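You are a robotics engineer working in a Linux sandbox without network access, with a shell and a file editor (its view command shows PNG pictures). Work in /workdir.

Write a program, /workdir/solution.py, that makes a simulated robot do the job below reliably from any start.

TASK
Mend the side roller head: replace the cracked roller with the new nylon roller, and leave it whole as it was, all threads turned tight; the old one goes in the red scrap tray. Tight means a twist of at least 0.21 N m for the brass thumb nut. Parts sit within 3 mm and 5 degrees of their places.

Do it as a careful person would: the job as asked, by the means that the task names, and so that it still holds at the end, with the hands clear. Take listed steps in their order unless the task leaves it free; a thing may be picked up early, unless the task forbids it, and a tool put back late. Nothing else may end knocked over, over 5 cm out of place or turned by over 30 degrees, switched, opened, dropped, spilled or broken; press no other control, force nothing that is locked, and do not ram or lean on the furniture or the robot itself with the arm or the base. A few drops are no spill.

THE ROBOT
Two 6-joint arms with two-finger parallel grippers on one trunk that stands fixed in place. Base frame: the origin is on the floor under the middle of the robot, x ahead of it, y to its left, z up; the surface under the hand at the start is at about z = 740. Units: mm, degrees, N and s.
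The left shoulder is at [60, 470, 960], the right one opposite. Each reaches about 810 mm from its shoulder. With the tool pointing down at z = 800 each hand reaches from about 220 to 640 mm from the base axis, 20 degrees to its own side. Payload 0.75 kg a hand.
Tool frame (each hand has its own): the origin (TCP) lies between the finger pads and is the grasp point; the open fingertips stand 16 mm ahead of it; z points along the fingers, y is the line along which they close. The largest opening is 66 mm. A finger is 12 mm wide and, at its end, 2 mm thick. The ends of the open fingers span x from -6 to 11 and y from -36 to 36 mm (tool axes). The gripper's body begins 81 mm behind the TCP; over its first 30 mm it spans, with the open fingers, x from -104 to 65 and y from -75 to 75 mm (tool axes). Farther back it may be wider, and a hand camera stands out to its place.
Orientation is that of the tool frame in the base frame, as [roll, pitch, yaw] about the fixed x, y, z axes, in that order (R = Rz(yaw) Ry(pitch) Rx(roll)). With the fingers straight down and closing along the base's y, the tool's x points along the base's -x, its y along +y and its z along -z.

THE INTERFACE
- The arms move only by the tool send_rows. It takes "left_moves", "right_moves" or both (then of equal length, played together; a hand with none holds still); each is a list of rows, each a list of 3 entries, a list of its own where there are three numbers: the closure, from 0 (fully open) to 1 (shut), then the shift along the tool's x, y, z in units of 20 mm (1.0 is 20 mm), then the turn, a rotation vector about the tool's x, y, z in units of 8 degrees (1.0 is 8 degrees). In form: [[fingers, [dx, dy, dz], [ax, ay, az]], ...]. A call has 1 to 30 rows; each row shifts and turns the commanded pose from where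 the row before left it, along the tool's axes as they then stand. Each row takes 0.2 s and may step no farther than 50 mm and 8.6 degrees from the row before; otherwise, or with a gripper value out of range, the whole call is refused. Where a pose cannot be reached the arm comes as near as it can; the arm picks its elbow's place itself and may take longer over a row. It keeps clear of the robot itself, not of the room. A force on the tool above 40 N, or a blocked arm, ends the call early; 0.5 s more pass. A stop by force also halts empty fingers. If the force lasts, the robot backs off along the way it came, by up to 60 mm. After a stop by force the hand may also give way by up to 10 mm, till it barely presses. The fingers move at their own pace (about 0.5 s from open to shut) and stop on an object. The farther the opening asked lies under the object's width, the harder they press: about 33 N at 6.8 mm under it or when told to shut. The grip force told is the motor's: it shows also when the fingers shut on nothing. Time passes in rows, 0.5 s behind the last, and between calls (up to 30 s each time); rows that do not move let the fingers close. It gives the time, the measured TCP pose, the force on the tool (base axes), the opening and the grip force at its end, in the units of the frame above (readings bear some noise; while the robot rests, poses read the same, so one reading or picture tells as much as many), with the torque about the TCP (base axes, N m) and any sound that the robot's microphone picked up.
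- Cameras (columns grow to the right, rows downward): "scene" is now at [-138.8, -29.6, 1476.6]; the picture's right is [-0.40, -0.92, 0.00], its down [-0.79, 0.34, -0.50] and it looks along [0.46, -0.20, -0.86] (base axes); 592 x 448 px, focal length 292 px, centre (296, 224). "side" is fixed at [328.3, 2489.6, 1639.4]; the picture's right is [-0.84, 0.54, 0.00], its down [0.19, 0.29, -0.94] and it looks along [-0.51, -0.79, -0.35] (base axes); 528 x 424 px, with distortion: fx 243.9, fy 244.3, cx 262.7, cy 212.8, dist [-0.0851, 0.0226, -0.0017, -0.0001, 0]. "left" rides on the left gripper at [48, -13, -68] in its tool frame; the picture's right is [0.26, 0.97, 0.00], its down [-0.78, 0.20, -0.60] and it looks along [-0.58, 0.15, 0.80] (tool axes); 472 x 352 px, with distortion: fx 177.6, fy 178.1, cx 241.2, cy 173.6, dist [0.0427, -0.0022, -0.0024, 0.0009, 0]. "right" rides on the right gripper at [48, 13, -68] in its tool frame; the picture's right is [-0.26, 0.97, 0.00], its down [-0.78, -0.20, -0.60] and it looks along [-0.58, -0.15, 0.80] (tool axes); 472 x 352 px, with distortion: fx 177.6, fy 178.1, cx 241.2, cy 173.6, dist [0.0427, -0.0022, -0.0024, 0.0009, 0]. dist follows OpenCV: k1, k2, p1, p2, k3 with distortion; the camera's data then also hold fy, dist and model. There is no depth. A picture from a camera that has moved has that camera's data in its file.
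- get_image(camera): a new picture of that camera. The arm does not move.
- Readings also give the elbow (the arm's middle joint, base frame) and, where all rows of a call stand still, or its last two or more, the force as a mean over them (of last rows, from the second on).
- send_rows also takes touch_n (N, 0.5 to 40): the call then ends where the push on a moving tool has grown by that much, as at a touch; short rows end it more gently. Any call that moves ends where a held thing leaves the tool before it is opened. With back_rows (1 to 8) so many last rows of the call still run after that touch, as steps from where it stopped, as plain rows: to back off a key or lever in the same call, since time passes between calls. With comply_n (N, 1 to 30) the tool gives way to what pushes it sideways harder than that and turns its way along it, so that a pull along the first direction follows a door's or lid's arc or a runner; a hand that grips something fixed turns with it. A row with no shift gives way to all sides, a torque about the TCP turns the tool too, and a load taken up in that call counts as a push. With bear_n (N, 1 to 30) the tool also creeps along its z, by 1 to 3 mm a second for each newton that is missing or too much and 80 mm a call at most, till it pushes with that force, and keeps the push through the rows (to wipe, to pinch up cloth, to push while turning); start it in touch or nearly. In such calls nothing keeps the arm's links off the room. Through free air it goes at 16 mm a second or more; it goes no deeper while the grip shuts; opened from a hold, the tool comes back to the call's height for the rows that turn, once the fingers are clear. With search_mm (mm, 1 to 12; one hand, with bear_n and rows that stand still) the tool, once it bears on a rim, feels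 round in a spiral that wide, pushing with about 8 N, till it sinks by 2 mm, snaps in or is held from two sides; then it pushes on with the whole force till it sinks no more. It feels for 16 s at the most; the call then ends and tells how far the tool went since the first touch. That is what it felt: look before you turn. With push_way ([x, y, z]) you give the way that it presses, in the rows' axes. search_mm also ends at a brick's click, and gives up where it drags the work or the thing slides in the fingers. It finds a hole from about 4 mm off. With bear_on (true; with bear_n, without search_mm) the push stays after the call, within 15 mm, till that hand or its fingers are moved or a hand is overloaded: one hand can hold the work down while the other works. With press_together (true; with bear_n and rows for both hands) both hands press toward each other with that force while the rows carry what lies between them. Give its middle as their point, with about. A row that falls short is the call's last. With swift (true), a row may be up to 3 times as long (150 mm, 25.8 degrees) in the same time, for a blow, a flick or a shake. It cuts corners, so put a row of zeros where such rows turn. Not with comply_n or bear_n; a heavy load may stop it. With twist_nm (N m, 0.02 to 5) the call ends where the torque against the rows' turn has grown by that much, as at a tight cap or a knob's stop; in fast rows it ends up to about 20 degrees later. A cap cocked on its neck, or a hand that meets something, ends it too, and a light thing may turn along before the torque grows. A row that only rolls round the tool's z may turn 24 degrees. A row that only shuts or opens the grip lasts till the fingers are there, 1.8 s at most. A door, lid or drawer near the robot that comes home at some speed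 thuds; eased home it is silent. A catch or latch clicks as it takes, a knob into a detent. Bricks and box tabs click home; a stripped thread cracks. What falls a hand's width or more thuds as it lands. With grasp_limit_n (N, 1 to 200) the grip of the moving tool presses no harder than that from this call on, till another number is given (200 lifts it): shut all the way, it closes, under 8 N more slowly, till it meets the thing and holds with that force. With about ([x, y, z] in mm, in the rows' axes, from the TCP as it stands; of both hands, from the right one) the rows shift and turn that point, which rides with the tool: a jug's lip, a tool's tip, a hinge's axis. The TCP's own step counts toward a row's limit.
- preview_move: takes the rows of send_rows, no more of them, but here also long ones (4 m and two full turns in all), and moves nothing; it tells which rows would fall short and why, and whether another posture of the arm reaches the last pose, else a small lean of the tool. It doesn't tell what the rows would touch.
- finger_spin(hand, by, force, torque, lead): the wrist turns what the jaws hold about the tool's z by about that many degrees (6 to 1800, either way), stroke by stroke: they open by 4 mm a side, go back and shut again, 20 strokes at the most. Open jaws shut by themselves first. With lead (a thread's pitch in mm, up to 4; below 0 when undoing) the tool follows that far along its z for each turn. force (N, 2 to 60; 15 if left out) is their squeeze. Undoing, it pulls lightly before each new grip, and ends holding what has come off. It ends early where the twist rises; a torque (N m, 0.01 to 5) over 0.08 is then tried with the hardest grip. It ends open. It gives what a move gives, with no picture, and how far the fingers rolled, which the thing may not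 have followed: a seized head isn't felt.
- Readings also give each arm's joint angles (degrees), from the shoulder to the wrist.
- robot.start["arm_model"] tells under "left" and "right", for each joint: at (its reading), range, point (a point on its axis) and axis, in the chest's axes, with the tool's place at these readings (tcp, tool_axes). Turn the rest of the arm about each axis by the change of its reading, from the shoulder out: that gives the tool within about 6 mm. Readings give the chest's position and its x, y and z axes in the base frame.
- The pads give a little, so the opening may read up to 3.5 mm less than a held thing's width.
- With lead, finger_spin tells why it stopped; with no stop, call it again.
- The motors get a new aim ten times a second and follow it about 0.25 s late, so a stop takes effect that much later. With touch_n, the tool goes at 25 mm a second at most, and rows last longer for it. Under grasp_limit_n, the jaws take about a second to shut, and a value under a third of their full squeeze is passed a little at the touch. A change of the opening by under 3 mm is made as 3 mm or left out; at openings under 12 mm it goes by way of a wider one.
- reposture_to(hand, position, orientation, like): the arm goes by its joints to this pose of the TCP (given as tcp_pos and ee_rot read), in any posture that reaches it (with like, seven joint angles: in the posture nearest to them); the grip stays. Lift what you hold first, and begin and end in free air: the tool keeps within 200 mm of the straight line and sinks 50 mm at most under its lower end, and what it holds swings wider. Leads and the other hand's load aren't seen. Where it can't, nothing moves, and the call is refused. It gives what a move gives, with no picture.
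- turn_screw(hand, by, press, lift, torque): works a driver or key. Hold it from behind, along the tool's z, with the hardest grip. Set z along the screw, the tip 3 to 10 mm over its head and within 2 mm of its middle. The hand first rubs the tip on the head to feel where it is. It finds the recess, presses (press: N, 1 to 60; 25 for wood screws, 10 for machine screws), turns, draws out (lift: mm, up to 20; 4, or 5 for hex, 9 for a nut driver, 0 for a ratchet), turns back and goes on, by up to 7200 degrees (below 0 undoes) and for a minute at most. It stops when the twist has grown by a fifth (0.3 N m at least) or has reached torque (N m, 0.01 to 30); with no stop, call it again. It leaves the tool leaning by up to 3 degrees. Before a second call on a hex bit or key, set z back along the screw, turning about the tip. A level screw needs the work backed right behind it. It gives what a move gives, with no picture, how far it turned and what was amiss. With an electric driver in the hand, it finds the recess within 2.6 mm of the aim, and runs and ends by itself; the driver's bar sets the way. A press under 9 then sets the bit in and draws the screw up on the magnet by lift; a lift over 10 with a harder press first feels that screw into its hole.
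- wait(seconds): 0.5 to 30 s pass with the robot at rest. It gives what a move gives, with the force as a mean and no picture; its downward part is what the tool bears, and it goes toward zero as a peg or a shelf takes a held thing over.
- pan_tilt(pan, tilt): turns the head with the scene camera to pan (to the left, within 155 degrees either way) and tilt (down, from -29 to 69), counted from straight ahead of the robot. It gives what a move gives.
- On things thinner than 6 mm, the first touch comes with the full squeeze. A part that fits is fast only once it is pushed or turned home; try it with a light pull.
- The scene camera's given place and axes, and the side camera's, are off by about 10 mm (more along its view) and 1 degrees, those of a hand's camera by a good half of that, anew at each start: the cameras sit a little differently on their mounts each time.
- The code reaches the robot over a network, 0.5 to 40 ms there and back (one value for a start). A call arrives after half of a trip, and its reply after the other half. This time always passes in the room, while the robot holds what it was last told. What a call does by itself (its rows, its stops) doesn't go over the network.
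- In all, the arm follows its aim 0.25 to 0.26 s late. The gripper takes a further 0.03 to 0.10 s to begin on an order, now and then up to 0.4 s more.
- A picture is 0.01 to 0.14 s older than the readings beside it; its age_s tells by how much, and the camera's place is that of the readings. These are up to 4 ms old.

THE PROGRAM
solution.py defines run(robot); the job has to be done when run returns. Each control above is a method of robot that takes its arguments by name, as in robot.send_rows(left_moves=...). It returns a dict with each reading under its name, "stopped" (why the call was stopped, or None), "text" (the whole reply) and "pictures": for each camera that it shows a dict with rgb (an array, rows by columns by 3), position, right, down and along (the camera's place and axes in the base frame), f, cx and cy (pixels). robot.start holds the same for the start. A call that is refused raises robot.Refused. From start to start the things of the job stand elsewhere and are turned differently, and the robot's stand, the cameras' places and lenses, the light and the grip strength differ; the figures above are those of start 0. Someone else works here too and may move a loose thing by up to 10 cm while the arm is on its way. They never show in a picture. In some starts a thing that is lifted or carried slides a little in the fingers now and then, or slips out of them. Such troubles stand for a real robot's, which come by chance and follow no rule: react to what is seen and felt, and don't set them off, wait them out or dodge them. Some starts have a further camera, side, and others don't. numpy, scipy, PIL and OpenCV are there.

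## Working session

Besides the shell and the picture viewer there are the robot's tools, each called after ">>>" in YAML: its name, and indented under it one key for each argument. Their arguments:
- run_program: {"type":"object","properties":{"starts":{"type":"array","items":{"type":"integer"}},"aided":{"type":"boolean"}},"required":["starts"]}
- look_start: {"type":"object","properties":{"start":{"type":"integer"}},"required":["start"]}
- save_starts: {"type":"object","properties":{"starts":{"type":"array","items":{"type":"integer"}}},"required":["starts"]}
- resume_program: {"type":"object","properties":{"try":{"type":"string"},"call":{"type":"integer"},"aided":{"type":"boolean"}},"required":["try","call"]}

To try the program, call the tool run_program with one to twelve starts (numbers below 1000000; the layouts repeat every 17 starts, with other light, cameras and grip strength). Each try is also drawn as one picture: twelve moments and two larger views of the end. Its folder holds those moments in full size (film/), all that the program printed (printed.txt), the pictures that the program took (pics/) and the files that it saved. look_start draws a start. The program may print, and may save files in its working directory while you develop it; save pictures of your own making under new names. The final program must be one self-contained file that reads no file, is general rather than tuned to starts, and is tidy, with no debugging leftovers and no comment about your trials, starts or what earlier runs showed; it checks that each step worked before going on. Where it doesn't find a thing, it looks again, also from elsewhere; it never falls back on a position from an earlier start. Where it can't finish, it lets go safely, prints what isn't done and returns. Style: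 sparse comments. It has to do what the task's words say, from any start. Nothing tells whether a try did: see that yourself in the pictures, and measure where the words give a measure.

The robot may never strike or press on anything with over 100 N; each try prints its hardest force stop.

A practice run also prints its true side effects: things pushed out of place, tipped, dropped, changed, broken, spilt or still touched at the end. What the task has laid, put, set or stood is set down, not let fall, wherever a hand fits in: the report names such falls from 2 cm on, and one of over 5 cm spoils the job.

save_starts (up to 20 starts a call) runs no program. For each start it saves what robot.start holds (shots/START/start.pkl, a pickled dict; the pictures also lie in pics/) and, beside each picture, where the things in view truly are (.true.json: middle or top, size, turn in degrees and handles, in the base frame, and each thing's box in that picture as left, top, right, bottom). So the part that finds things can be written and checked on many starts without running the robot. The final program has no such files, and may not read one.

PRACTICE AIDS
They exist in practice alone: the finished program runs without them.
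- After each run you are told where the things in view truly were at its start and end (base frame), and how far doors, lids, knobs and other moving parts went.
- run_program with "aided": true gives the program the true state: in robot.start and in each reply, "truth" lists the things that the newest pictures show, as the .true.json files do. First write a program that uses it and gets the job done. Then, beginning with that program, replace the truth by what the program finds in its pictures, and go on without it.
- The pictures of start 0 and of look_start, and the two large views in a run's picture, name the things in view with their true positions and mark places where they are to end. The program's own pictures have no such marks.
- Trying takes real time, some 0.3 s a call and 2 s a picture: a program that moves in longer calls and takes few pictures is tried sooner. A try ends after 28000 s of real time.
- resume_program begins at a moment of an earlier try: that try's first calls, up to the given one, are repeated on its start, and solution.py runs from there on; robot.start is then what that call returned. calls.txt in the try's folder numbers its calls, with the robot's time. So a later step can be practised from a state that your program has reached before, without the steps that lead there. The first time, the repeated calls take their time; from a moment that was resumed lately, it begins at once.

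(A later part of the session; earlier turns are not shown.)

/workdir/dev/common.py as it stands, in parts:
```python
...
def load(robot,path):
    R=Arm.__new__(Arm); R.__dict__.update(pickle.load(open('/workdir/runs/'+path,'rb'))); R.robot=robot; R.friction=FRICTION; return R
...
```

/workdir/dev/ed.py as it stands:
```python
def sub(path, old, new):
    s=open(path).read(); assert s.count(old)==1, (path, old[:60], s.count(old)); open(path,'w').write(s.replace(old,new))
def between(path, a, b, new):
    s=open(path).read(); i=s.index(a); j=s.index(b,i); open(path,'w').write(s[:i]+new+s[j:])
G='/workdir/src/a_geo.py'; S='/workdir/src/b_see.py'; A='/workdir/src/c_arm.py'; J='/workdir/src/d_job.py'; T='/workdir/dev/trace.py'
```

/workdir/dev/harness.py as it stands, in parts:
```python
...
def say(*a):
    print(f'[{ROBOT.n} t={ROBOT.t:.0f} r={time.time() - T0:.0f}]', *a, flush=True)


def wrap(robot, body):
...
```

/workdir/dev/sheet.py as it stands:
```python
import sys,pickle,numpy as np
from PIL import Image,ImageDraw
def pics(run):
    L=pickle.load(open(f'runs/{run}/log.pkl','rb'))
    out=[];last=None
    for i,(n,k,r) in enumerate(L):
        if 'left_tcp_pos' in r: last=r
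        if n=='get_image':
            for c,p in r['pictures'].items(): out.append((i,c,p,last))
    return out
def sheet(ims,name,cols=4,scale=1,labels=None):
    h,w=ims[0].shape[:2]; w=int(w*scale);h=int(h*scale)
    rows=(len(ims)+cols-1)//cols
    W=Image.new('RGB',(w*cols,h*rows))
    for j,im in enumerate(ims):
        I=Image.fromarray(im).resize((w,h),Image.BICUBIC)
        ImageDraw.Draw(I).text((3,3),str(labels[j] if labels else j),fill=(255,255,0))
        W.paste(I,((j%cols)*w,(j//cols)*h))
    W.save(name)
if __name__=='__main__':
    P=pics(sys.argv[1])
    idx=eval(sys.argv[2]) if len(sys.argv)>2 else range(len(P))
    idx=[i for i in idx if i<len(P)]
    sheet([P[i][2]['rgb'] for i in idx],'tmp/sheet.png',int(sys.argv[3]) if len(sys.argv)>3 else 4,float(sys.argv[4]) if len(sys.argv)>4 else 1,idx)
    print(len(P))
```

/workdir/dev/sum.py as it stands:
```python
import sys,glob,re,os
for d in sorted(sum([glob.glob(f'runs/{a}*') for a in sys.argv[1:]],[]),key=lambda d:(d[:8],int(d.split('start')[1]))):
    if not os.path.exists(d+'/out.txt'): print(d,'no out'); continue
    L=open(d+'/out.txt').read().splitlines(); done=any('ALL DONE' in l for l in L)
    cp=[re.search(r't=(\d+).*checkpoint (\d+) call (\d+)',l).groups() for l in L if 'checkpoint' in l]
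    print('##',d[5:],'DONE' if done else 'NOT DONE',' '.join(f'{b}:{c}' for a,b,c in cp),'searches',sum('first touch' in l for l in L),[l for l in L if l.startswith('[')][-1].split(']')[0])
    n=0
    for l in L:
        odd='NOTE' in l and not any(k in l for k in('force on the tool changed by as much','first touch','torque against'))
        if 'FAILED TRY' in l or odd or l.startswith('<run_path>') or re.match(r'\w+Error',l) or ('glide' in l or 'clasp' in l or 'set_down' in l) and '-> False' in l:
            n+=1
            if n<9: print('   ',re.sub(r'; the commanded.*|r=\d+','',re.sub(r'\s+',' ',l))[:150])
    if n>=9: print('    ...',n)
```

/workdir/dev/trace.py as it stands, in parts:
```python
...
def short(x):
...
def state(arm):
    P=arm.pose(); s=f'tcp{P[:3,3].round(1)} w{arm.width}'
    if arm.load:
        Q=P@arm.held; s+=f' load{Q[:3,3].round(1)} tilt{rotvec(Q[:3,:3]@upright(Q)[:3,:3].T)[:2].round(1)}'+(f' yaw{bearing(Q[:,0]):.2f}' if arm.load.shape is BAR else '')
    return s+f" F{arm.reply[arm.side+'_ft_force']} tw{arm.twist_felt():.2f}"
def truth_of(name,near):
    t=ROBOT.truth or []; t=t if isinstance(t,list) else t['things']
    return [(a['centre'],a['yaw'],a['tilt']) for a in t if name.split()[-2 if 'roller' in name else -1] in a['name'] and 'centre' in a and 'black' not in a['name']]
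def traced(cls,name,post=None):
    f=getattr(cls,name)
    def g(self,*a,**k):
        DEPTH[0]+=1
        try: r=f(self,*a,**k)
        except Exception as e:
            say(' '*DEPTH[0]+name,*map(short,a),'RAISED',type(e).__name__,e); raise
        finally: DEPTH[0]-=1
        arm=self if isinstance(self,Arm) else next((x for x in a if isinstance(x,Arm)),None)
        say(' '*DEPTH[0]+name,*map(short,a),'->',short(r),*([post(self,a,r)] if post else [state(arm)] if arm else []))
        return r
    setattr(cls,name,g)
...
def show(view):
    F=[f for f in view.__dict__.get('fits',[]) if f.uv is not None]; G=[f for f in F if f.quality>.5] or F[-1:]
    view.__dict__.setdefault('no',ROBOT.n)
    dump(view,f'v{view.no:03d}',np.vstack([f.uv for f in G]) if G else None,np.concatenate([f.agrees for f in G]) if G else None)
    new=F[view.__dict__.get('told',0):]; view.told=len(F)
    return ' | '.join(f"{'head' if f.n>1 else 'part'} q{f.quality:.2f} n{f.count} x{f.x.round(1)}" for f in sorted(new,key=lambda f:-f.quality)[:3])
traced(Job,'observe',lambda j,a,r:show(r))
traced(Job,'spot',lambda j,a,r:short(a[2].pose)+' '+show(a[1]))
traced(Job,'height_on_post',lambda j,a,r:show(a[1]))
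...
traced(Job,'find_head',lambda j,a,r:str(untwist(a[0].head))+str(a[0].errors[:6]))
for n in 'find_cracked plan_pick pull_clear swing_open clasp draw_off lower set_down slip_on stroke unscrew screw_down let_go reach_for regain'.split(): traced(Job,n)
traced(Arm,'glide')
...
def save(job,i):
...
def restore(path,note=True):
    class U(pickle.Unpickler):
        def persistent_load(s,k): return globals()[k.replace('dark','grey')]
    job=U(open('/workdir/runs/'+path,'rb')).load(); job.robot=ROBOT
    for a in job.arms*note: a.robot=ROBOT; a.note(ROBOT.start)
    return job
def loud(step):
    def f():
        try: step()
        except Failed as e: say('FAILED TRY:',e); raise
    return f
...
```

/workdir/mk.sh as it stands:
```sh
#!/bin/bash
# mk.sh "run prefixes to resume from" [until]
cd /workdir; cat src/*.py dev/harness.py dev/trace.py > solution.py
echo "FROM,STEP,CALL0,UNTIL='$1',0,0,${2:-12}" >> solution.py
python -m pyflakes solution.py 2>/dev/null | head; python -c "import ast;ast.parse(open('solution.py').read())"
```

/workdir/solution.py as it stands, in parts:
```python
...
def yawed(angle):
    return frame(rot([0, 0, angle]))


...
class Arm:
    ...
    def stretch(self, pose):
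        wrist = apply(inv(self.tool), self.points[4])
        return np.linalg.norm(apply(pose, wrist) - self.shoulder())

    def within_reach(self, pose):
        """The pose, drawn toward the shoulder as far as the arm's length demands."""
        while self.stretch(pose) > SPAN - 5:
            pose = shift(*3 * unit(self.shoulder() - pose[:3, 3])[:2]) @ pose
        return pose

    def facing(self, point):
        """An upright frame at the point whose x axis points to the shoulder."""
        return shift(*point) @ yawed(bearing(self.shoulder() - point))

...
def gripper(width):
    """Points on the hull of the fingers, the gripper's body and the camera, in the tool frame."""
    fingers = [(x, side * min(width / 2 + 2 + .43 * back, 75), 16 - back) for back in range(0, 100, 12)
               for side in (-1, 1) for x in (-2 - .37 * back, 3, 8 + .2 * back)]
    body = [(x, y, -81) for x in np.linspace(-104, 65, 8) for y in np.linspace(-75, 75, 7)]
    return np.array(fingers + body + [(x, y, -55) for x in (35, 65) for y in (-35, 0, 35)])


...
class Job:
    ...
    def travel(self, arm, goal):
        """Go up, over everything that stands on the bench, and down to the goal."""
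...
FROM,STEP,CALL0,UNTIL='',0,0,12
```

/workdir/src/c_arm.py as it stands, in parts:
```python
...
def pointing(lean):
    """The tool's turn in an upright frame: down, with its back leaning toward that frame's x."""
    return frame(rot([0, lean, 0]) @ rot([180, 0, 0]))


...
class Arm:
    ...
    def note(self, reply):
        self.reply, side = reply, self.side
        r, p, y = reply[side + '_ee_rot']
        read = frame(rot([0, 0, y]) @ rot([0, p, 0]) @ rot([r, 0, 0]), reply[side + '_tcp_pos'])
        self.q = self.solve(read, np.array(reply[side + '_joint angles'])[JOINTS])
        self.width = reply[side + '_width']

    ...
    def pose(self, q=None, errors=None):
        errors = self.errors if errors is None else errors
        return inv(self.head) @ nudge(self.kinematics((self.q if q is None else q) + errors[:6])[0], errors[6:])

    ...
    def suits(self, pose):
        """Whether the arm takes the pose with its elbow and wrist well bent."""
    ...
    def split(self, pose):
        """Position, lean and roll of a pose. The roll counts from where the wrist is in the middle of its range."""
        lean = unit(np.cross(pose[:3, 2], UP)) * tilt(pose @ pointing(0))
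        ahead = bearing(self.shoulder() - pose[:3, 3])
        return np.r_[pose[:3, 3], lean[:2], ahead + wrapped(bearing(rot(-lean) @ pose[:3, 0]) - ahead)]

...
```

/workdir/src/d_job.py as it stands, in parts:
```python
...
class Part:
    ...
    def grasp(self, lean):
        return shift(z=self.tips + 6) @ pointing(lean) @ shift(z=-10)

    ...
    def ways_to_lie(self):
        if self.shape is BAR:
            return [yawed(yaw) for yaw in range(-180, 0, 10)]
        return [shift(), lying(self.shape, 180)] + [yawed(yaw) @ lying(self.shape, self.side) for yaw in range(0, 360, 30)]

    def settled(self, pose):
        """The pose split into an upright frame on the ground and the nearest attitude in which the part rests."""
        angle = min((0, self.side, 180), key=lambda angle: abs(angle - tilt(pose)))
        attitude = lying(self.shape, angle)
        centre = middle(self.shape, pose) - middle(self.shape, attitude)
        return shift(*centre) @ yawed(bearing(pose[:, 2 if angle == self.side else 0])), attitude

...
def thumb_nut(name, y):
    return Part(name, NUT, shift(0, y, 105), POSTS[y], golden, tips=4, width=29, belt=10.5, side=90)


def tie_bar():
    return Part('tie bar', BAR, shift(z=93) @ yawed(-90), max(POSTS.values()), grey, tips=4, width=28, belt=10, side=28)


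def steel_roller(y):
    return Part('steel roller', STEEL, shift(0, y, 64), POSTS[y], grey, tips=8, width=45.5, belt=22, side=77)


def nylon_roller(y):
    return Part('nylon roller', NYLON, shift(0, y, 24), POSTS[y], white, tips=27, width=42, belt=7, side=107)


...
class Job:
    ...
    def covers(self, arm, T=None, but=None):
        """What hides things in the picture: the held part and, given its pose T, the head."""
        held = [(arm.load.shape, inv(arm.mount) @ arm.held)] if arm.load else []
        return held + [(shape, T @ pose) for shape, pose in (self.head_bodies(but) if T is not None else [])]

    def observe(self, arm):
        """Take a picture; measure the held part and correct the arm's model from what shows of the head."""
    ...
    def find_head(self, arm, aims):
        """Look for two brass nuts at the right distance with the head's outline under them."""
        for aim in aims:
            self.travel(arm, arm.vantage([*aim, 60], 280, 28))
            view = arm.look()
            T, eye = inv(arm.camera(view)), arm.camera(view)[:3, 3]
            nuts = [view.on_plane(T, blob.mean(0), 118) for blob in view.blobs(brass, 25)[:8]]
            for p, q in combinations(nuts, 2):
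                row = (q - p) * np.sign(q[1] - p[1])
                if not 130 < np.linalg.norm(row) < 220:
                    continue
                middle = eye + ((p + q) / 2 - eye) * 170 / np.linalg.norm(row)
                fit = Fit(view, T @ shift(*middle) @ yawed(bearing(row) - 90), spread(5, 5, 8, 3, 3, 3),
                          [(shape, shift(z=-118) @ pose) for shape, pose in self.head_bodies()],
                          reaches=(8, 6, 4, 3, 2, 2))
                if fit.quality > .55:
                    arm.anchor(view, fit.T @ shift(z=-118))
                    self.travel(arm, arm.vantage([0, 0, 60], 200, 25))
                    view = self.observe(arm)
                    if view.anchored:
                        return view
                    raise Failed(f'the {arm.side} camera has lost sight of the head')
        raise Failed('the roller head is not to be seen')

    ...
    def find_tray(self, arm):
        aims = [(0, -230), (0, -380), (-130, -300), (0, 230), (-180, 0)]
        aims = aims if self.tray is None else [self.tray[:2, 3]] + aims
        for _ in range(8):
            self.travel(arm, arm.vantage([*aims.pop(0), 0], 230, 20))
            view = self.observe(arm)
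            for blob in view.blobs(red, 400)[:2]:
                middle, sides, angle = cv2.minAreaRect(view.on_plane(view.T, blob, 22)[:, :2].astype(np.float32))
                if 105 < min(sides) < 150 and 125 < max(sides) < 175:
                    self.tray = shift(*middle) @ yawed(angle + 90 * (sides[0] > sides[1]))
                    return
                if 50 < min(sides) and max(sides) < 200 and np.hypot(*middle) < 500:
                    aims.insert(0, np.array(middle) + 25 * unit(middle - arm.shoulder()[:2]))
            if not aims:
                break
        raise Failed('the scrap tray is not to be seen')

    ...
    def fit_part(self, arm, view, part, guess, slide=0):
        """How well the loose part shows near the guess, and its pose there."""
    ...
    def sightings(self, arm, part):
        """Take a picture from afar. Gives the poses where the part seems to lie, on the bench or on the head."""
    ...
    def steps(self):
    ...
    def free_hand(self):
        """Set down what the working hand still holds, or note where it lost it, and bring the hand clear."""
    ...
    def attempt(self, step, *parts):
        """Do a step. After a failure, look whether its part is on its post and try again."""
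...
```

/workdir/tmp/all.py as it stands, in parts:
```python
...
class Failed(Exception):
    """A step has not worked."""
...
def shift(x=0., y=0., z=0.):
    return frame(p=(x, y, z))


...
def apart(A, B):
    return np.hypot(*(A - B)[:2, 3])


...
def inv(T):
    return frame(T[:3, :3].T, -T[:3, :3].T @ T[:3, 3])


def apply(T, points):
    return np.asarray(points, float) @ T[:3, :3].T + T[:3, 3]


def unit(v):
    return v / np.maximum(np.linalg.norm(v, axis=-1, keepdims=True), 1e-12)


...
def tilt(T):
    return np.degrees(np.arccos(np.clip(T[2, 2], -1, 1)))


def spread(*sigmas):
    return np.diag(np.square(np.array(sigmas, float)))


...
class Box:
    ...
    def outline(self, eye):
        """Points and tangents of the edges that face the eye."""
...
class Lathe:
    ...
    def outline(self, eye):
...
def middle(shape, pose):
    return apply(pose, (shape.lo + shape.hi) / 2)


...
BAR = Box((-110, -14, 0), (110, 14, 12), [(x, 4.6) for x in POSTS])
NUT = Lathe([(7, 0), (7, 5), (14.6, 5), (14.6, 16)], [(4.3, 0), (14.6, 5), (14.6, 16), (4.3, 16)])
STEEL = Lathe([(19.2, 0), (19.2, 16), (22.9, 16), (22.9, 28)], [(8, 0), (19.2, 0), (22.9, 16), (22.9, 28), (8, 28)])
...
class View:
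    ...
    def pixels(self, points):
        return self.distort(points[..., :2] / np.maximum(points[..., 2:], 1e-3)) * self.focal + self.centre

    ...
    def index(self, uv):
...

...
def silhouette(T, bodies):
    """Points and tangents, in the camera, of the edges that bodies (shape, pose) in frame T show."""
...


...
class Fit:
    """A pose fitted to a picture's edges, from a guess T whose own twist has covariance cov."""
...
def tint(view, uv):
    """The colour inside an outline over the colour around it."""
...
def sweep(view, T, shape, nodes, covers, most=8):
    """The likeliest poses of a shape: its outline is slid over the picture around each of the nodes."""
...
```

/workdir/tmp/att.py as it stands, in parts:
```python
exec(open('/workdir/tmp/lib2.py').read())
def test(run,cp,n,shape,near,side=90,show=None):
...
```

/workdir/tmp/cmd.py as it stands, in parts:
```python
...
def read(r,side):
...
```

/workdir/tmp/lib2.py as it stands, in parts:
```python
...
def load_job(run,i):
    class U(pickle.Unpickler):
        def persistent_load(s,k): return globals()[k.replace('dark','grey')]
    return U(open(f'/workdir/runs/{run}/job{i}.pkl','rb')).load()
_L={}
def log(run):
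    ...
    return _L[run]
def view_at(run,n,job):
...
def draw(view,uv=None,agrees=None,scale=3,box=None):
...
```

```bash
cd /workdir && python - <<'EOF'
exec(open('/workdir/dev/ed.py').read())
sub(J,"""                middle = eye + ((p + q) / 2 - eye) * 170 / np.linalg.norm(row)
                fit = Fit(view, T @ shift(*middle) @""","""                centre = eye + ((p + q) / 2 - eye) * 170 / np.linalg.norm(row)
                fit = Fit(view, T @ shift(*centre) @""")
sub(J,"middle, sides, angle = cv2","centre, sides, angle = cv2")
sub(J,"self.tray = shift(*middle) @","self.tray = shift(*centre) @")
sub(J,"np.hypot(*middle) < 500","np.hypot(*centre) < 500")
sub(J,"np.array(middle) + 25 * unit(middle - arm","np.array(centre) + 25 * unit(centre - arm")
EOF
cat > dev/patch.py <<'EOF'
def patch_job(job):
    for p in job.parts + job.nylons + job.steels + job.nuts + [job.bar]:
        ref = thumb_nut('', 85) if p.shape is NUT else tie_bar() if p.shape is BAR else steel_roller(0) if p.shape is STEEL else nylon_roller(0)
        for k in ('belt', 'side', 'opening', 'tips', 'width'): setattr(p, k, getattr(ref, k))
    if hasattr(job, 'new') and job.new not in job.parts: job.parts.append(job.new)
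    return job
EOF
python - <<'EOF'
exec(open('/workdir/dev/ed.py').read())
sub(T,"traced(Job,'spot',lambda j,a,r:short(a[2].pose)+' '+show(a[1]))","""traced(Job,'spot',lambda j,a,r:short(a[1].pose)+f' tilt{tilt(a[1].pose):.0f} '+show(LAST[0])+' TRUE '+truth_of(a[1],a[0]))
traced(Job,'sightings',lambda j,a,r:' '.join(f'tilt{tilt(p):.0f}' for p in r[:3])+' '+show(LAST[0])+' TRUE '+truth_of(a[1],a[0]))
for n in 'plain_grip any_grip'.split(): traced(Job,n,lambda j,a,r:'') if n=='any_grip' else None""")
sub(T,"traced(Job,'observe',lambda j,a,r:show(r))","LAST=[None]\ntraced(Job,'observe',lambda j,a,r:LAST.__setitem__(0,r) or show(r))")
between(T,"def truth_of","def traced","""def truth_of(part,arm):
    t=ROBOT.truth or []; t=t if isinstance(t,list) else t['things']
    key='brass' if part.shape is NUT else 'bar' if part.shape is BAR else 'steel' if part.shape is STEEL else 'crack' if 'crack' in part.name else 'nylon'
    c=[(apply(inv(arm.head),a['centre']),a.get('tilt',0)) for a in t if key in a['name'] and 'centre' in a]
    return ' '.join(f'{p.round()}t{k:.0f}' for p,k in c if abs(p[0])>12 or k>5 or abs(abs(p[1])-85)>12)
""")
sub(T,"'find_cracked plan_pick pull_clear swing_open clasp draw_off lower set_down slip_on stroke unscrew screw_down let_go reach_for regain'","'find_cracked make_handy pick_up free_hand pull_clear swing_open clasp draw_off lower set_down slip_on stroke unscrew screw_down let_go reach_for'")
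sub(T,"    for a in job.arms*note: a.robot=ROBOT; a.note(ROBOT.start)\n    return job","    for a in job.arms*note: a.robot=ROBOT; a.note(ROBOT.start)\n    return patch_job(job)")
s=open(T).read(); i=s.index('def loud(step)')
s=s[:i]+'''def loud(job,step,i):
    def f(*parts):
        try: step(*parts)
        except Failed as e:
            say('FAILED TRY:',e); save(job,f'{i}_{CALL0+ROBOT.n}'); raise
    return f
def pick_checkpoint(robot):
    """Sets FROM, STEP, CALL0; gives the job and whether it resumes in the middle of a step."""
    import glob,re
    global FROM,STEP,CALL0
    best=[]; st=robot.start
    far=lambda r:sum(np.abs(np.array(r[s+'_tcp_pos'])-st[s+'_tcp_pos']).sum() for s in('left','right'))
    dirs=sum([glob.glob('/workdir/runs/'+a+'*') for a in FROM.split()],[])
    for d in dirs:
        for t,i,c in re.findall(r't=(\\d+).*checkpoint (\\S+) call (\\d+)',open(d+'/out.txt').read()):
            if abs(float(t)-st['time_s'])<1.5:
                j=restore(os.path.basename(d)+f'/job{i}.pkl',False)
                best.append((round(sum(np.abs(np.array(a.reply[a.side+'_tcp_pos'])-st[a.side+'_tcp_pos']).sum() for a in j.arms)),-int(i.split('_')[0]),i,os.path.basename(d),int(c)))
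    if best and min(best)[0]<6:
        e,_,i,FROM,CALL0=min(best); STEP=-_; say('resuming',FROM,i,CALL0,e)
        return restore(f'{FROM}/job{i}.pkl'),'_' in i
    for d in dirs:
        out=open(d+'/out.txt').read()
        for n,t in re.findall(r'\\[(\\d+) t=(\\d+).*left the tool',out):
            if abs(float(t)-st['time_s'])<1.5:
                L=pickle.load(open(d+'/log.pkl','rb')); n=int(n)
                if far(L[n][2])>6: continue
                STEP=max(int(i) for i,c in re.findall(r'checkpoint (\\d+) call (\\d+)',out) if int(c)<n); FROM=os.path.basename(d); CALL0=n
                job=restore(f'{FROM}/job{STEP}.pkl'); side=next(k for k in L[n][1] if k.endswith('_moves'))[:-6]
                arm=job.active=getattr(job,side); arm.closure=L[n][1][side+'_moves'][-1][0]; part=job.steps()[STEP-1][2]
                if 'stroke' not in next(l for l in out.splitlines() if l.startswith(f'[{n} ') and 'RAISED' in l) :
                    arm.load,arm.held,part.on_head=part,inv(part.grasp(tilt(arm.pose()@pointing(0)))),False
                say('resuming at a slip',FROM,STEP,n,part.name,state(arm)); return job,True
    raise RuntimeError('no checkpoint')
def body(robot):
    job,broken=pick_checkpoint(robot) if FROM and robot.start['time_s']>0 else (Job(robot),False)
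    if STEP==0: save(job,0); job.attempt(loud(job,job.survey,0))
    for i,(name,step,part) in enumerate(job.steps(),1):
        if i<STEP or i>=UNTIL: continue
        if broken:
            def step(*parts,real=step,first=[1]):
                if first: first.pop(); raise Failed('resumed')
                real(*parts)
        else: save(job,i)
        say('=====',name); job.attempt(loud(job,step,i),part); broken=False
    save(job,UNTIL)
    if UNTIL>=12: job.attempt(job.withdraw); say('ALL DONE')
def run(robot): wrap(robot,body)
'''
open(T,'w').write(s)
sub('/workdir/mk.sh','dev/harness.py','dev/harness.py dev/patch.py')
sub('/workdir/tmp/lib2.py',"    return U(open(f'/workdir/runs/{run}/job{i}.pkl','rb')).load()","    return patch_job(U(open(f'/workdir/runs/{run}/job{i}.pkl','rb')).load())")
sub('/workdir/tmp/lib2.py',"_L={}\n","_L={}\nexec(open('/workdir/dev/patch.py').read())\n")
sub('/workdir/dev/sum.py',"checkpoint (\\d+) call","checkpoint (\\S+) call")
EOF
grep -n "def steps" -A16 tmp/src_026/d_job.py; ls runs | tail -30; du -sh runs; df -h /workdir | tail -1; python dev/sum.py 026 | grep '##'
```

```text
645:    def steps(self):
646-        right_nut, left_nut = self.nuts
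647-        return [('find the head, the tray and the new roller', self.survey),
648-                ('bring the new roller near', lambda: self.bring_near(self.nearer(self.new, self.new.seat), self.new, 16)),
649-                ('take off the left thumb nut', lambda: self.remove(left_nut)),
650-                ('take off the right thumb nut', lambda: self.remove(right_nut)),
651-                ('take off the tie bar', lambda: self.remove(self.bar)),
652-                ('take off the steel roller', lambda: self.remove(self.steel)),
653-                ('put the cracked roller in the scrap tray', lambda: self.scrap(self.old)),
654-                ('fit the new roller', lambda: self.fit_on(self.new)),
655-                ('refit the steel roller', lambda: self.fit_on(self.steel)),
656-                ('refit the tie bar', lambda: self.fit_on(self.bar)),
657-                ('refit and tighten the right thumb nut', lambda: self.fit_on(right_nut)),
658-                ('refit and tighten the left thumb nut', lambda: self.fit_on(left_nut))]
659-
660-    # ---- troubles
661-
020_start0
021_start1
021_start2
021_start5
021_start6
021_start7
021_start9
022_start6
023_start1
024_start6
025_start0
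025_start10
025_start11
025_start16
025_start3
025_start4
025_start7
025_start8
026_start1
026_start10
026_start12
026_start13
026_start14
026_start15
026_start16
026_start18
026_start20
026_start3
026_start5
026_start7
2.3G	runs
/dev/vda        252G  3.7G   78G   5% /
## 026_start1 DONE 0:0 1:24 2:40 3:78 4:121 5:141 6:160 7:182 8:212 9:263 10:286 11:348 12:416 searches 3 [417 t=724 r=580
## 026_start3 NOT DONE 0:0 1:24 2:24 3:100 4:137 searches 0 [217 t=581 r=606
## 026_start5 NOT DONE 0:0 1:24 2:24 3:65 4:101 5:122 6:158 7:180 8:208 searches 0 [289 t=444 r=363
## 026_start7 NOT DONE 0:0 1:24 2:24 3:119 4:161 5:180 6:200 7:222 8:251 9:276 10:301 11:367 searches 1 [487 t=826 r=614
## 026_start10 NOT DONE 0:0 1:30 2:46 searches 0 [99 t=157 r=120
## 026_start12 DONE 0:0 1:24 2:24 3:67 4:114 5:170 6:190 7:212 8:239 9:263 10:285 11:347 12:414 searches 0 [415 t=684 r=520
## 026_start13 DONE 0:0 1:24 2:40 3:82 4:120 5:140 6:160 7:187 8:216 9:243 10:267 11:329 12:414 searches 3 [415 t=678 r=522
## 026_start14 DONE 0:0 1:26 2:42 3:116 4:183 5:203 6:223 7:244 8:293 9:320 10:343 11:405 12:510 searches 4 [511 t=986 r=754
## 026_start15 DONE 0:0 1:24 2:40 3:78 4:117 5:137 6:158 7:181 8:229 9:256 10:282 11:346 12:424 searches 3 [425 t=701 r=546
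## 026_start16 NOT DONE 0:0 1:24 2:40 3:117 4:155 5:175 6:194 7:216 searches 4 [297 t=561 r=466
## 026_start18 DONE 0:0 1:24 2:48 3:90 4:128 5:149 6:169 7:191 8:215 9:240 10:265 11:327 12:396 searches 1 [397 t=658 r=499
## 026_start20 DONE 0:0 1:24 2:24 3:97 4:134 5:154 6:173 7:195 8:226 9:252 10:276 11:337 12:403 searches 1 [404 t=745 r=565
```

```bash
cd /workdir && cat > tmp/tv.py <<'EOF'
exec(open('/workdir/tmp/lib2.py').read())
import re
def cp_before(run,n):
    out=open(f'/workdir/runs/{run}/out.txt').read(); cps=[(i,int(c)) for i,c in re.findall(r'checkpoint (\d+) call (\d+)',out)]
    c0=cps[0][1]; return max(int(i) for i,c in cps if c-c0<n)
def true_of(run,n,part,arm):
    key='brass' if part.shape is NUT else 'bar' if part.shape is BAR else 'steel' if part.shape is STEEL else 'crack' if 'crack' in part.name else 'nylon'
    c=[(apply(inv(arm.head),a['centre']),a.get('tilt',0),a.get('yaw')) for a in log(run)[n][2].get('truth',[]) if key in a['name'] and 'centre' in a]
    return [(p,k,y) for p,k,y in c if abs(p[0])>12 or k>5 or abs(abs(p[1])-85)>12]
def case(run,n,name=None):
    i=cp_before(run,n); job=load_job(run,i); part=job.steps()[i-1][2] if name is None else getattr(job,name)
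    part.on_head=False; part.pose=shift(900,900)
    for a in job.arms: a.load=None
    arm,view=view_at(run,n,job); return job,arm,part
if __name__=='__main__':
  ims=[]
  for spec in sys.argv[1:]:
    run,ns=spec.split(':')[:2]
    for n in map(int,ns.split(',')):
        job,arm,part=case(run,n,*spec.split(':')[2:]); t=time.time()
        S=job.sightings(arm,part); t=time.time()-t
        view=job.observe(arm); 
        print(run,n,part.name,f'{t:.1f}s','eye',inv(view.T)[:3,3].round(),'anch',view.anchored,'true',[(p.round(),round(k)) for p,k,y in true_of(run,n,part,arm)])
        U=[];Ag=[]
        for p in S:
            q,_=job.fit_part(arm,view,part,p); print('    ',middle(part.shape,p).round(),f'tilt {tilt(p):.0f} q{q:.2f}'); U.append(outline(view,view.T@p,[(part.shape,shift())])[1])
        ims.append(draw(view,np.vstack(U) if U else None,scale=2))
  while len(ims)%2: ims.append(ims[0]*0)
  cv2.imwrite('/workdir/tmp/sheet.png',cv2.resize(np.vstack([np.hstack(ims[i:i+2]) for i in range(0,len(ims),2)])[...,::-1],None,fx=.75,fy=.75,interpolation=cv2.INTER_AREA))
EOF
python tmp/tv.py 025_start3:64,67 026_start7:105,108 026_start14:155,158,169,172 026_start5:224,226,230 026_start3:155,157,159
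```

```text
025_start3 64 left thumb nut 9.7s eye [-75. 150. 218.] anch True true []
     [-14. 189.   9.] tilt 180 q0.82
025_start3 67 left thumb nut 12.4s eye [-50. 250. 119.] anch True true []
     [-14. 191.   9.] tilt 180 q0.78
026_start7 105 left thumb nut 8.6s eye [-176.  352.  332.] anch True true [(array([-107.,  312.,   10.]), 180)]
     [-103.  307.    5.] tilt 0 q0.89
026_start7 108 left thumb nut 11.1s eye [-149.  324.  124.] anch False true [(array([-106.,  312.,    9.]), 180)]
     [-104.  305.    8.] tilt 180 q0.82
026_start14 155 right thumb nut 8.8s eye [-213. -195.  335.] anch True true [(array([-92., 222.,   7.]), 0), (array([-177., -159.,    9.]), 180)]
026_start14 158 right thumb nut 10.5s eye [-228. -146.  137.] anch True true [(array([-94., 221.,   9.]), 0), (array([-181., -159.,   10.]), 180)]
     [-185. -162.    6.] tilt 0 q0.77
026_start14 169 right thumb nut 9.5s eye [-195. -173.  223.] anch True true [(array([-93., 221.,   8.]), 0), (array([-131.,  -76.,    9.]), 0)]
     [-135.  -80.   11.] tilt 0 q0.91
026_start14 172 right thumb nut 9.7s eye [-138. -125.  138.] anch True true [(array([-94., 221.,   8.]), 0), (array([-131.,  -76.,    9.]), 0)]
     [-134.  -80.   10.] tilt 0 q0.83
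     [-96. 201.  18.] tilt 180 q0.00
026_start5 224 steel roller 10.9s eye [-238.  -55.  216.] anch True true []
     [-255.   -5.   10.] tilt 0 q0.76
026_start5 226 steel roller 10.2s eye [-256.  -79.  327.] anch True true []
026_start5 230 steel roller 11.2s eye [-275. -179.  332.] anch True true []
026_start3 155 tie bar 39.6s eye [-98. -95. 214.] anch False true [(array([ -6.,  -0., 115.]), 8)]
     [ 46. 178.  58.] tilt 28 q0.88
026_start3 157 tie bar 27.2s eye [-131. -128.  218.] anch False true [(array([ -6.,  -0., 115.]), 8)]
     [  4. 239.  63.] tilt 23 q0.57
026_start3 159 tie bar 35.6s eye [-67. -61. 207.] anch False true [(array([ -6.,  -0., 115.]), 8)]
```

View /workdir/tmp/sheet.png

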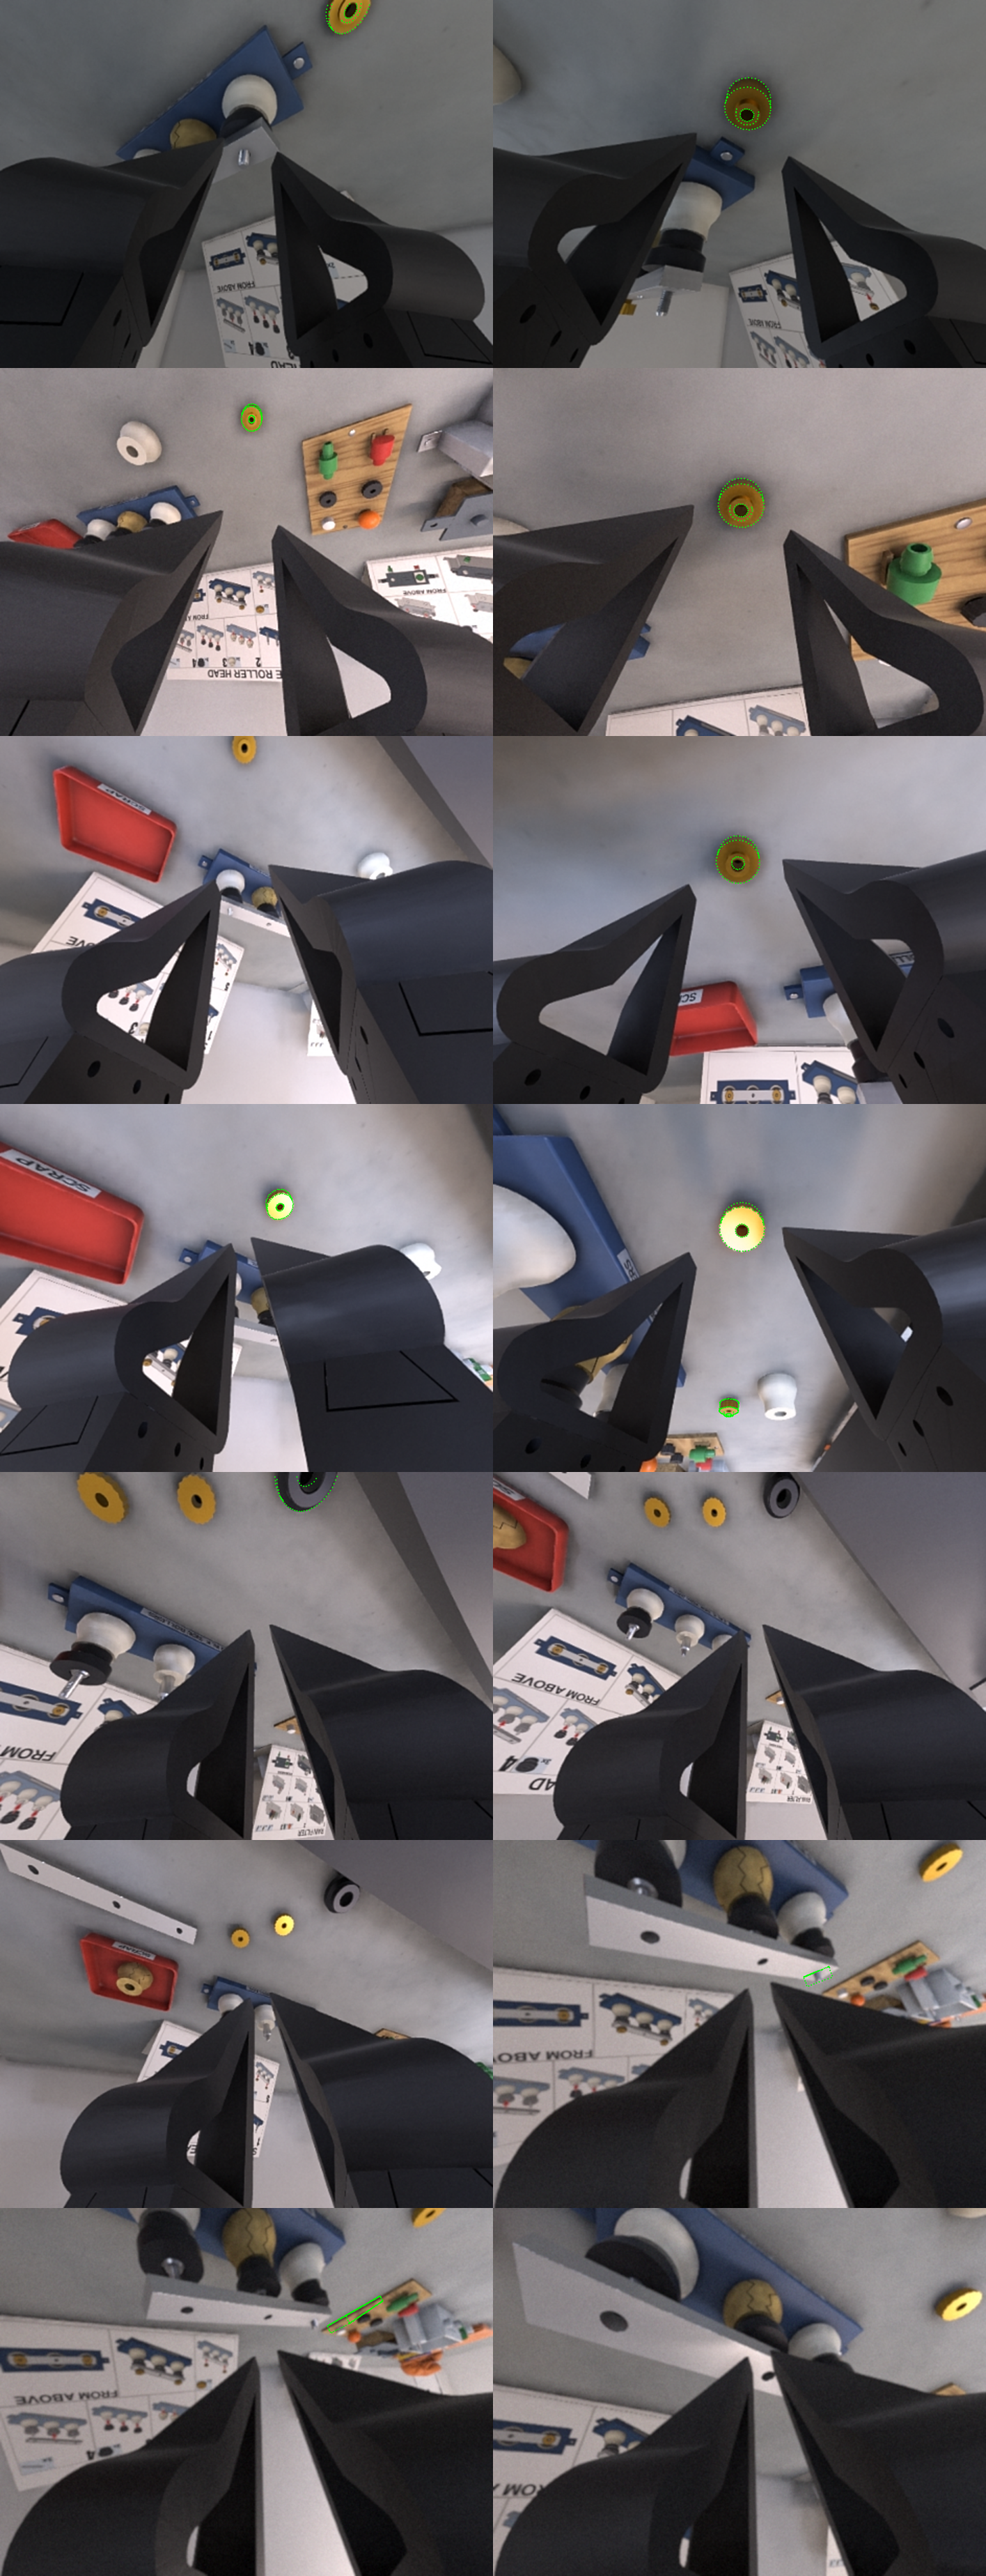

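```bash
cd /workdir && cat > tmp/tv2.py <<'EOF'
__name__='x'
exec(open('/workdir/tmp/tv.py').read())
for run,n,xy in (('026_start5',226,(-255,-5)),('026_start5',230,(-255,-5)),('026_start14',155,(-177,-159)),('026_start14',158,(-181,-159)),('026_start7',108,(-106,312)),('026_start7',105,(-106,312)),('025_start3',67,(-14,190)),('026_start14',172,(-131,-76))):
    job,arm,part=case(run,n); view=job.observe(arm)
    print(run,n,view.pixels(apply(view.T,[*xy,10])))
    for w in part.ways_to_lie()[:2]:
        g=shift(*xy)@w; ground,att=part.settled(g)
        fit=Fit(view,view.T@ground,spread(5,5,5,2,2,.01),[(part.shape,att)],job.covers(arm,view.T,part),18)
        print('   ',f'q{fit.quality:.2f} n{fit.count}/{len(silhouette(fit.T,[(part.shape,att)]))}',fit.x,tint(view,fit.uv) if fit.uv is not None else None, job.fit_part(arm,view,part,g,18)[0])
    places = [shift(x, y) for x in range(-300, 251, 50) for y in range(-600, 501, 50)]
    nodes = [place @ way for place in places if apart(place, inv(view.T)) < 380 for way in part.ways_to_lie()]
    S=sweep(view,view.T,part.shape,nodes,job.covers(arm,view.T),40)
    print('   rank',[(i,round(tilt(p))) for i,p in enumerate(S) if np.hypot(*(middle(part.shape,p)[:2]-xy))<25], [middle(part.shape,p)[:2].round().tolist() for p in S[:8]])
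EOF
python tmp/tv2.py
```

```text
026_start5 226 [274.23  20.56]
    q0.63 n102/141 [-1.28 -0.23 -2.4   0.44  0.41 -0.  ] [0.43 0.43 0.46] 0.6274509803921569
    q0.60 n166/203 [ 0.27 -2.25  2.81 -0.87  0.25  0.  ] [0.6  0.61 0.67] 0.6024096385542169
   rank [(3, 180), (29, 77), (37, 77)] [[73.0, -92.0], [1.0, -94.0], [11.0, -114.0], [-253.0, -3.0], [-140.0, -120.0], [-188.0, -63.0], [39.0, -90.0], [57.0, -89.0]]
026_start5 230 [325.53  51.5 ]
    q0.46 n167/168 [-1.42 -2.99 -3.62  0.53  0.2  -0.  ] [0.37 0.37 0.39] 0.4550898203592814
    q0.50 n197/197 [-0.02 -2.68 -0.44 -0.13 -0.59 -0.  ] [0.46 0.46 0.5 ] 0.5025380710659898
   rank [(3, 180), (23, 77), (38, 180)] [[-141.0, -125.0], [6.0, -90.0], [18.0, -129.0], [-253.0, -13.0], [27.0, -281.0], [-188.0, -70.0], [-15.0, -135.0], [2.0, -130.0]]
026_start14 155 [232.73  18.58]
    q0.93 n59/96 [-7.38 -3.55 -1.5   0.02 -0.29 -0.  ] [1.09 0.83 0.31] 0.9322033898305084
    q0.88 n76/112 [ 7.01  3.18 -0.03  0.2   0.05 -0.  ] [1.11 0.89 0.32] 0.881578947368421
   rank [(4, 90), (7, 90)] [[5.0, -58.0], [50.0, -48.0], [26.0, -200.0], [-11.0, -203.0], [-182.0, -162.0], [-5.0, -146.0], [-211.0, -159.0], [-179.0, -182.0]]
026_start14 158 [238.63 122.66]
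    q0.77 n96/96 [-3.51 -2.5  -2.29 -0.25  0.06 -0.  ] [0.83 0.62 0.22] 0.7708333333333334
    q0.79 n111/111 [ 3.42  2.52  2.4   0.   -0.41 -0.  ] [0.81 0.6  0.2 ] 0.7927927927927928
   rank [(0, 0)] [[-184.0, -161.0], [13.0, -117.0], [172.0, -329.0], [31.0, -208.0], [-2.0, -193.0], [-15.0, -144.0], [-39.0, -221.0], [-46.0, -261.0]]
026_start7 108 [245.13 125.62]
    q0.76 n96/96 [ 2.11 -6.28 -4.14  0.38  0.31  0.  ] [1.07 0.81 0.29] 0.7604166666666666
    q0.81 n111/111 [-2.19  6.44  0.59 -0.02 -0.77  0.  ] [1.04 0.78 0.25] 0.8108108108108109
   rank [(0, 0), (21, 90), (31, 90)] [[-105.0, 307.0], [15.0, 141.0], [57.0, 473.0], [-31.0, 405.0], [29.0, 122.0], [-44.0, 382.0], [-20.0, 421.0], [-55.0, 431.0]]
026_start7 105 [242.93  44.51]
    q0.86 n98/99 [ 2.76 -4.47 -2.47  0.61  0.57 -0.  ] [1.25 0.97 0.36] 0.8571428571428571
    q0.85 n113/113 [-3.28  4.88  0.01 -0.39 -0.66 -0.  ] [1.26 0.98 0.36] 0.8495575221238938
   rank [(0, 0), (20, 90), (23, 90)] [[-103.0, 307.0], [65.0, 409.0], [137.0, 411.0], [67.0, 482.0], [117.0, 366.0], [88.0, 369.0], [58.0, 367.0], [28.0, 367.0]]
025_start3 67 [242.83 104.23]
    q0.77 n98/98 [ 0.11  0.67 -4.01 -0.09 -0.19 -0.  ] [1.05 0.78 0.25] 0.7653061224489796
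    q0.79 n114/114 [-0.18 -0.54  0.71 -0.37 -0.15 -0.  ] [1.04 0.77 0.24] 0.7894736842105263
   rank [(1, 180), (22, 90), (26, 90)] [[33.0, 56.0], [-15.0, 190.0], [71.0, -59.0], [14.0, 85.0], [83.0, -78.0], [-4.0, 151.0], [136.0, -198.0], [49.0, -19.0]]
026_start14 172 [233.9  122.53]
    q0.83 n96/96 [-3.35 -3.88  1.64  0.18  0.24 -0.  ] [1.94 1.71 0.82] 0.8333333333333334
    q0.56 n111/111 [ 3.32  3.87  6.55 -0.43 -0.2  -0.  ] [1.92 1.78 0.97] 0.5585585585585585
   rank [(0, 0), (28, 90)] [[-134.0, -80.0], [3.0, -58.0], [-97.0, 194.0], [-93.0, 212.0], [20.0, -56.0], [-49.0, 97.0], [-158.0, 194.0], [-243.0, 340.0]]
```

```bash
cd /workdir && python dev/slips.py 01 02 2>&1 | tail -40
```

```text
021_start5 116 take off the right thumb n tcp [  0. -85. 159.] dt2.4 -> [-161. -111.    7.] tilt0 [-17. -77. 119.] tilt0
023_start1 25 refit the tie bar tcp [-126. -381.   50.] dt1.2 -> [-127. -379.    4.] tilt0 [-128. -379.   32.] tilt0
025_start10 89 take off the left thumb nu tcp [-95. 218.  75.] dt5.4 -> [-98. 216.  11.] tilt0 [-100.  217.   36.] tilt0
025_start10 140 take off the right thumb n tcp [-46. -98. 162.] dt4.5 -> [-98. 219.   8.] tilt0 [  70. -539. -662.] tilt180
025_start3 55 take off the left thumb nu tcp [ -3.  87. 159.] dt2.8 -> [-11. -85. 115.] tilt0 [-27. 191.  32.] tilt179
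025_start7 322 refit and tighten the righ tcp [-113. -116.  164.] dt3.6 -> [-116.  219.    8.] tilt0 [-135. -124.    8.] tilt0
025_start7 494 refit and tighten the left tcp [ -2.  89. 119.] dt-1.1 -> [  0.  91. 115.] tilt0 [  0. -79. 115.] tilt0
026_start10 79 take off the left thumb nu tcp [-19.  67. 142.] dt0.0 ->
026_start12 99 take off the right thumb n tcp [-19. -70. 131.] dt0.0 -> [-109.  264.   10.] tilt0 [  1. -80. 147.] tilt6
026_start12 129 take off the tie bar tcp [ -39. -112.  160.] dt5.6 -> [-60. -73.   8.] tilt180 [-120.  -78.   32.] tilt179
026_start14 148 take off the right thumb n tcp [-124. -117.  136.] dt5.6 -> [-95. 223.   5.] tilt0 [-185. -156.    5.] tilt180
026_start14 164 take off the right thumb n tcp [-121. -116.   66.] dt6.5 -> [-95. 223.   5.] tilt0 [-135.  -73.    5.] tilt0
026_start16 297 fit the new roller tcp [-18. -16. 151.] dt119.3 ->
026_start3 150 take off the tie bar tcp [ -1.  -1. 154.] dt3.1 -> [ -7.   0. 115.] tilt8
026_start5 139 take off the steel roller tcp [-154.   20.   45.] dt8.7 -> [-17.  93.  76.] tilt0 [-160.   29.   12.] tilt0
026_start5 219 refit the steel roller tcp [-176.   17.  144.] dt2.7 ->
026_start7 96 take off the left thumb nu tcp [-72. 172. 160.] dt4.8 -> [-101.  313.   10.] tilt180 [  1. -79. 115.] tilt0
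026_start7 445 refit and tighten the left tcp [  4.  90. 129.] dt0.0 -> [235. 190.  16.] tilt90 [  1. -79. 115.] tilt0
```

```bash
cd /workdir && cat > dev/x1.py <<'EOF'
def body(robot):
    job,broken=pick_checkpoint(robot); part=job.steps()[STEP-1][2]; arm=job.active
    job.free_hand(); save(job,STEP)
    for who,pt,leans in TARGETS[FROM]:
        a=getattr(job,who)
        for far,lean,yaw in leans:
            pose=a.within_reach(a.facing(np.array(pt,float))@yawed(yaw)@pointing(lean)@shift(z=-far))
            room=job.room(a,apply(pose,gripper(66)))
            say('TARGET',who,pt,far,lean,yaw,'room',round(room),'suits',a.suits(pose),round(a.stretch(pose)))
            if room<15: continue
            try: job.travel(a,pose); job.observe(a)
            except Failed as e: say(e)
V=[(85,0,0),(85,12,0),(85,25,0),(70,25,0),(60,35,0),(85,35,0),(110,35,0),(70,30,60),(70,30,-60),(50,10,0),(150,20,0),(270,3,0)]
TARGETS={'026_start14':[('right',(-181,-159,8),V),('left',(-94,221,8),V)],
 '026_start5':[('right',(-255,-5,14),V),('left',(-255,-5,14),V)],
 '026_start3':[('right',(0,0,110),[(130,12,0),(160,12,0),(200,12,0),(130,30,0),(270,3,0),(130,12,-45),(130,12,-80)]),('left',(0,0,110),[(130,12,0),(200,12,0),(130,12,60)])]}
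EOF
./mk.sh "026" && cat dev/x1.py >> solution.py
```

```text
(no output)
```

>>> resume_program:
  try: "026_start14"
  call: 148
  aided: true

```text
start 14: the program ran to its end; ended at 398 s after 43 calls; force stops 0; side effects: none; picture: runs/027_start14/film.png
truly, at the start (base frame, mm): nylon roller middle [450.0, 15.0, 784.0], turned -90.0 degrees; steel roller middle [450.0, 15.0, 818.0], turned -90.0 degrees; nylon roller middle [333.0, 153.0, 760.0], turned -20.0 degrees; steel roller middle [450.0, -70.0, 818.0], turned -90.0 degrees; nylon roller middle [450.0, -155.0, 784.0], turned -90.0 degrees; steel roller middle [450.0, -155.0, 818.0], turned -90.0 degrees; tie bar middle [450.0, -70.0, 839.0], turned -90.0 degrees; brass thumb nut middle [450.0, 15.0, 853.0], turned -90.0 degrees; brass thumb nut middle [450.0, -155.0, 853.0], turned -90.0 degrees; cracked roller middle [450.0, -70.0, 784.0], turned -90.0 degrees; former scrap top [465.0, -345.0, 744.0], turned -90.0 degrees; red scrap tray middle [465.0, -345.0, 755.0], turned -90.0 degrees; roller leaflet middle [724.0, -206.0, 873.0], turned -105.0 degrees; hose spigot middle [433.0, 336.0, 765.0], turned -90.0 degrees; black thumb nut middle [510.0, 336.0, 756.0], turned 90.0 degrees
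truly, at the end (base frame, mm): nylon roller middle [450.0, 15.0, 784.0], turned -90.0 degrees; steel roller middle [450.0, 15.0, 818.0], turned -90.0 degrees; nylon roller middle [281.0, 92.0, 760.0], turned -31.0 degrees; steel roller middle [450.0, -70.0, 818.0], turned -90.0 degrees; nylon roller middle [450.0, -155.0, 784.0], turned -90.0 degrees; steel roller middle [450.0, -155.0, 818.0], turned -90.0 degrees; tie bar middle [450.0, -70.0, 839.0], turned -90.0 degrees; brass thumb nut middle [357.0, 147.0, 748.0], turned 60.0 degrees; brass thumb nut middle [267.0, -232.0, 748.0], turned 44.0 degrees; cracked roller middle [450.0, -70.0, 784.0], turned -90.0 degrees; former scrap top [465.0, -345.0, 744.0], turned -90.0 degrees; hose spigot middle [433.0, 336.0, 765.0], turned -90.0 degrees; red scrap tray middle [465.0, -345.0, 755.0], turned -90.0 degrees; black thumb nut middle [510.0, 336.0, 756.0], turned 90.0 degrees; drain plug middle [443.0, 408.0, 765.0], turned -90.0 degrees; vent cap middle [573.0, 336.0, 757.0], turned 90.0 degrees
```

>>> resume_program:
  try: "026_start5"
  call: 219
  aided: true

```text
start 5: the program ran to its end; ended at 363 s after 13 calls; force stops 0; side effects: none; picture: runs/028_start5/film.png
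truly, at the start (base frame, mm): nylon roller middle [450.0, -85.0, 784.0], turned -90.0 degrees; steel roller middle [450.0, -85.0, 818.0], turned -90.0 degrees; nylon roller middle [338.0, 68.0, 760.0], turned -166.0 degrees; steel roller middle [450.0, -170.0, 818.0], turned -90.0 degrees; nylon roller middle [450.0, -255.0, 784.0], turned -90.0 degrees; steel roller middle [450.0, -255.0, 818.0], turned -90.0 degrees; tie bar middle [450.0, -170.0, 839.0], turned -90.0 degrees; brass thumb nut middle [450.0, -85.0, 853.0], turned -90.0 degrees; brass thumb nut middle [450.0, -255.0, 853.0], turned -90.0 degrees; cracked roller middle [450.0, -170.0, 784.0], turned -90.0 degrees; former scrap top [465.0, -445.0, 744.0], turned -90.0 degrees; red scrap tray middle [465.0, -445.0, 755.0], turned -90.0 degrees; hose spigot middle [433.0, 236.0, 765.0], turned -90.0 degrees; drain plug middle [443.0, 308.0, 765.0], turned -90.0 degrees
truly, at the end (base frame, mm):
```

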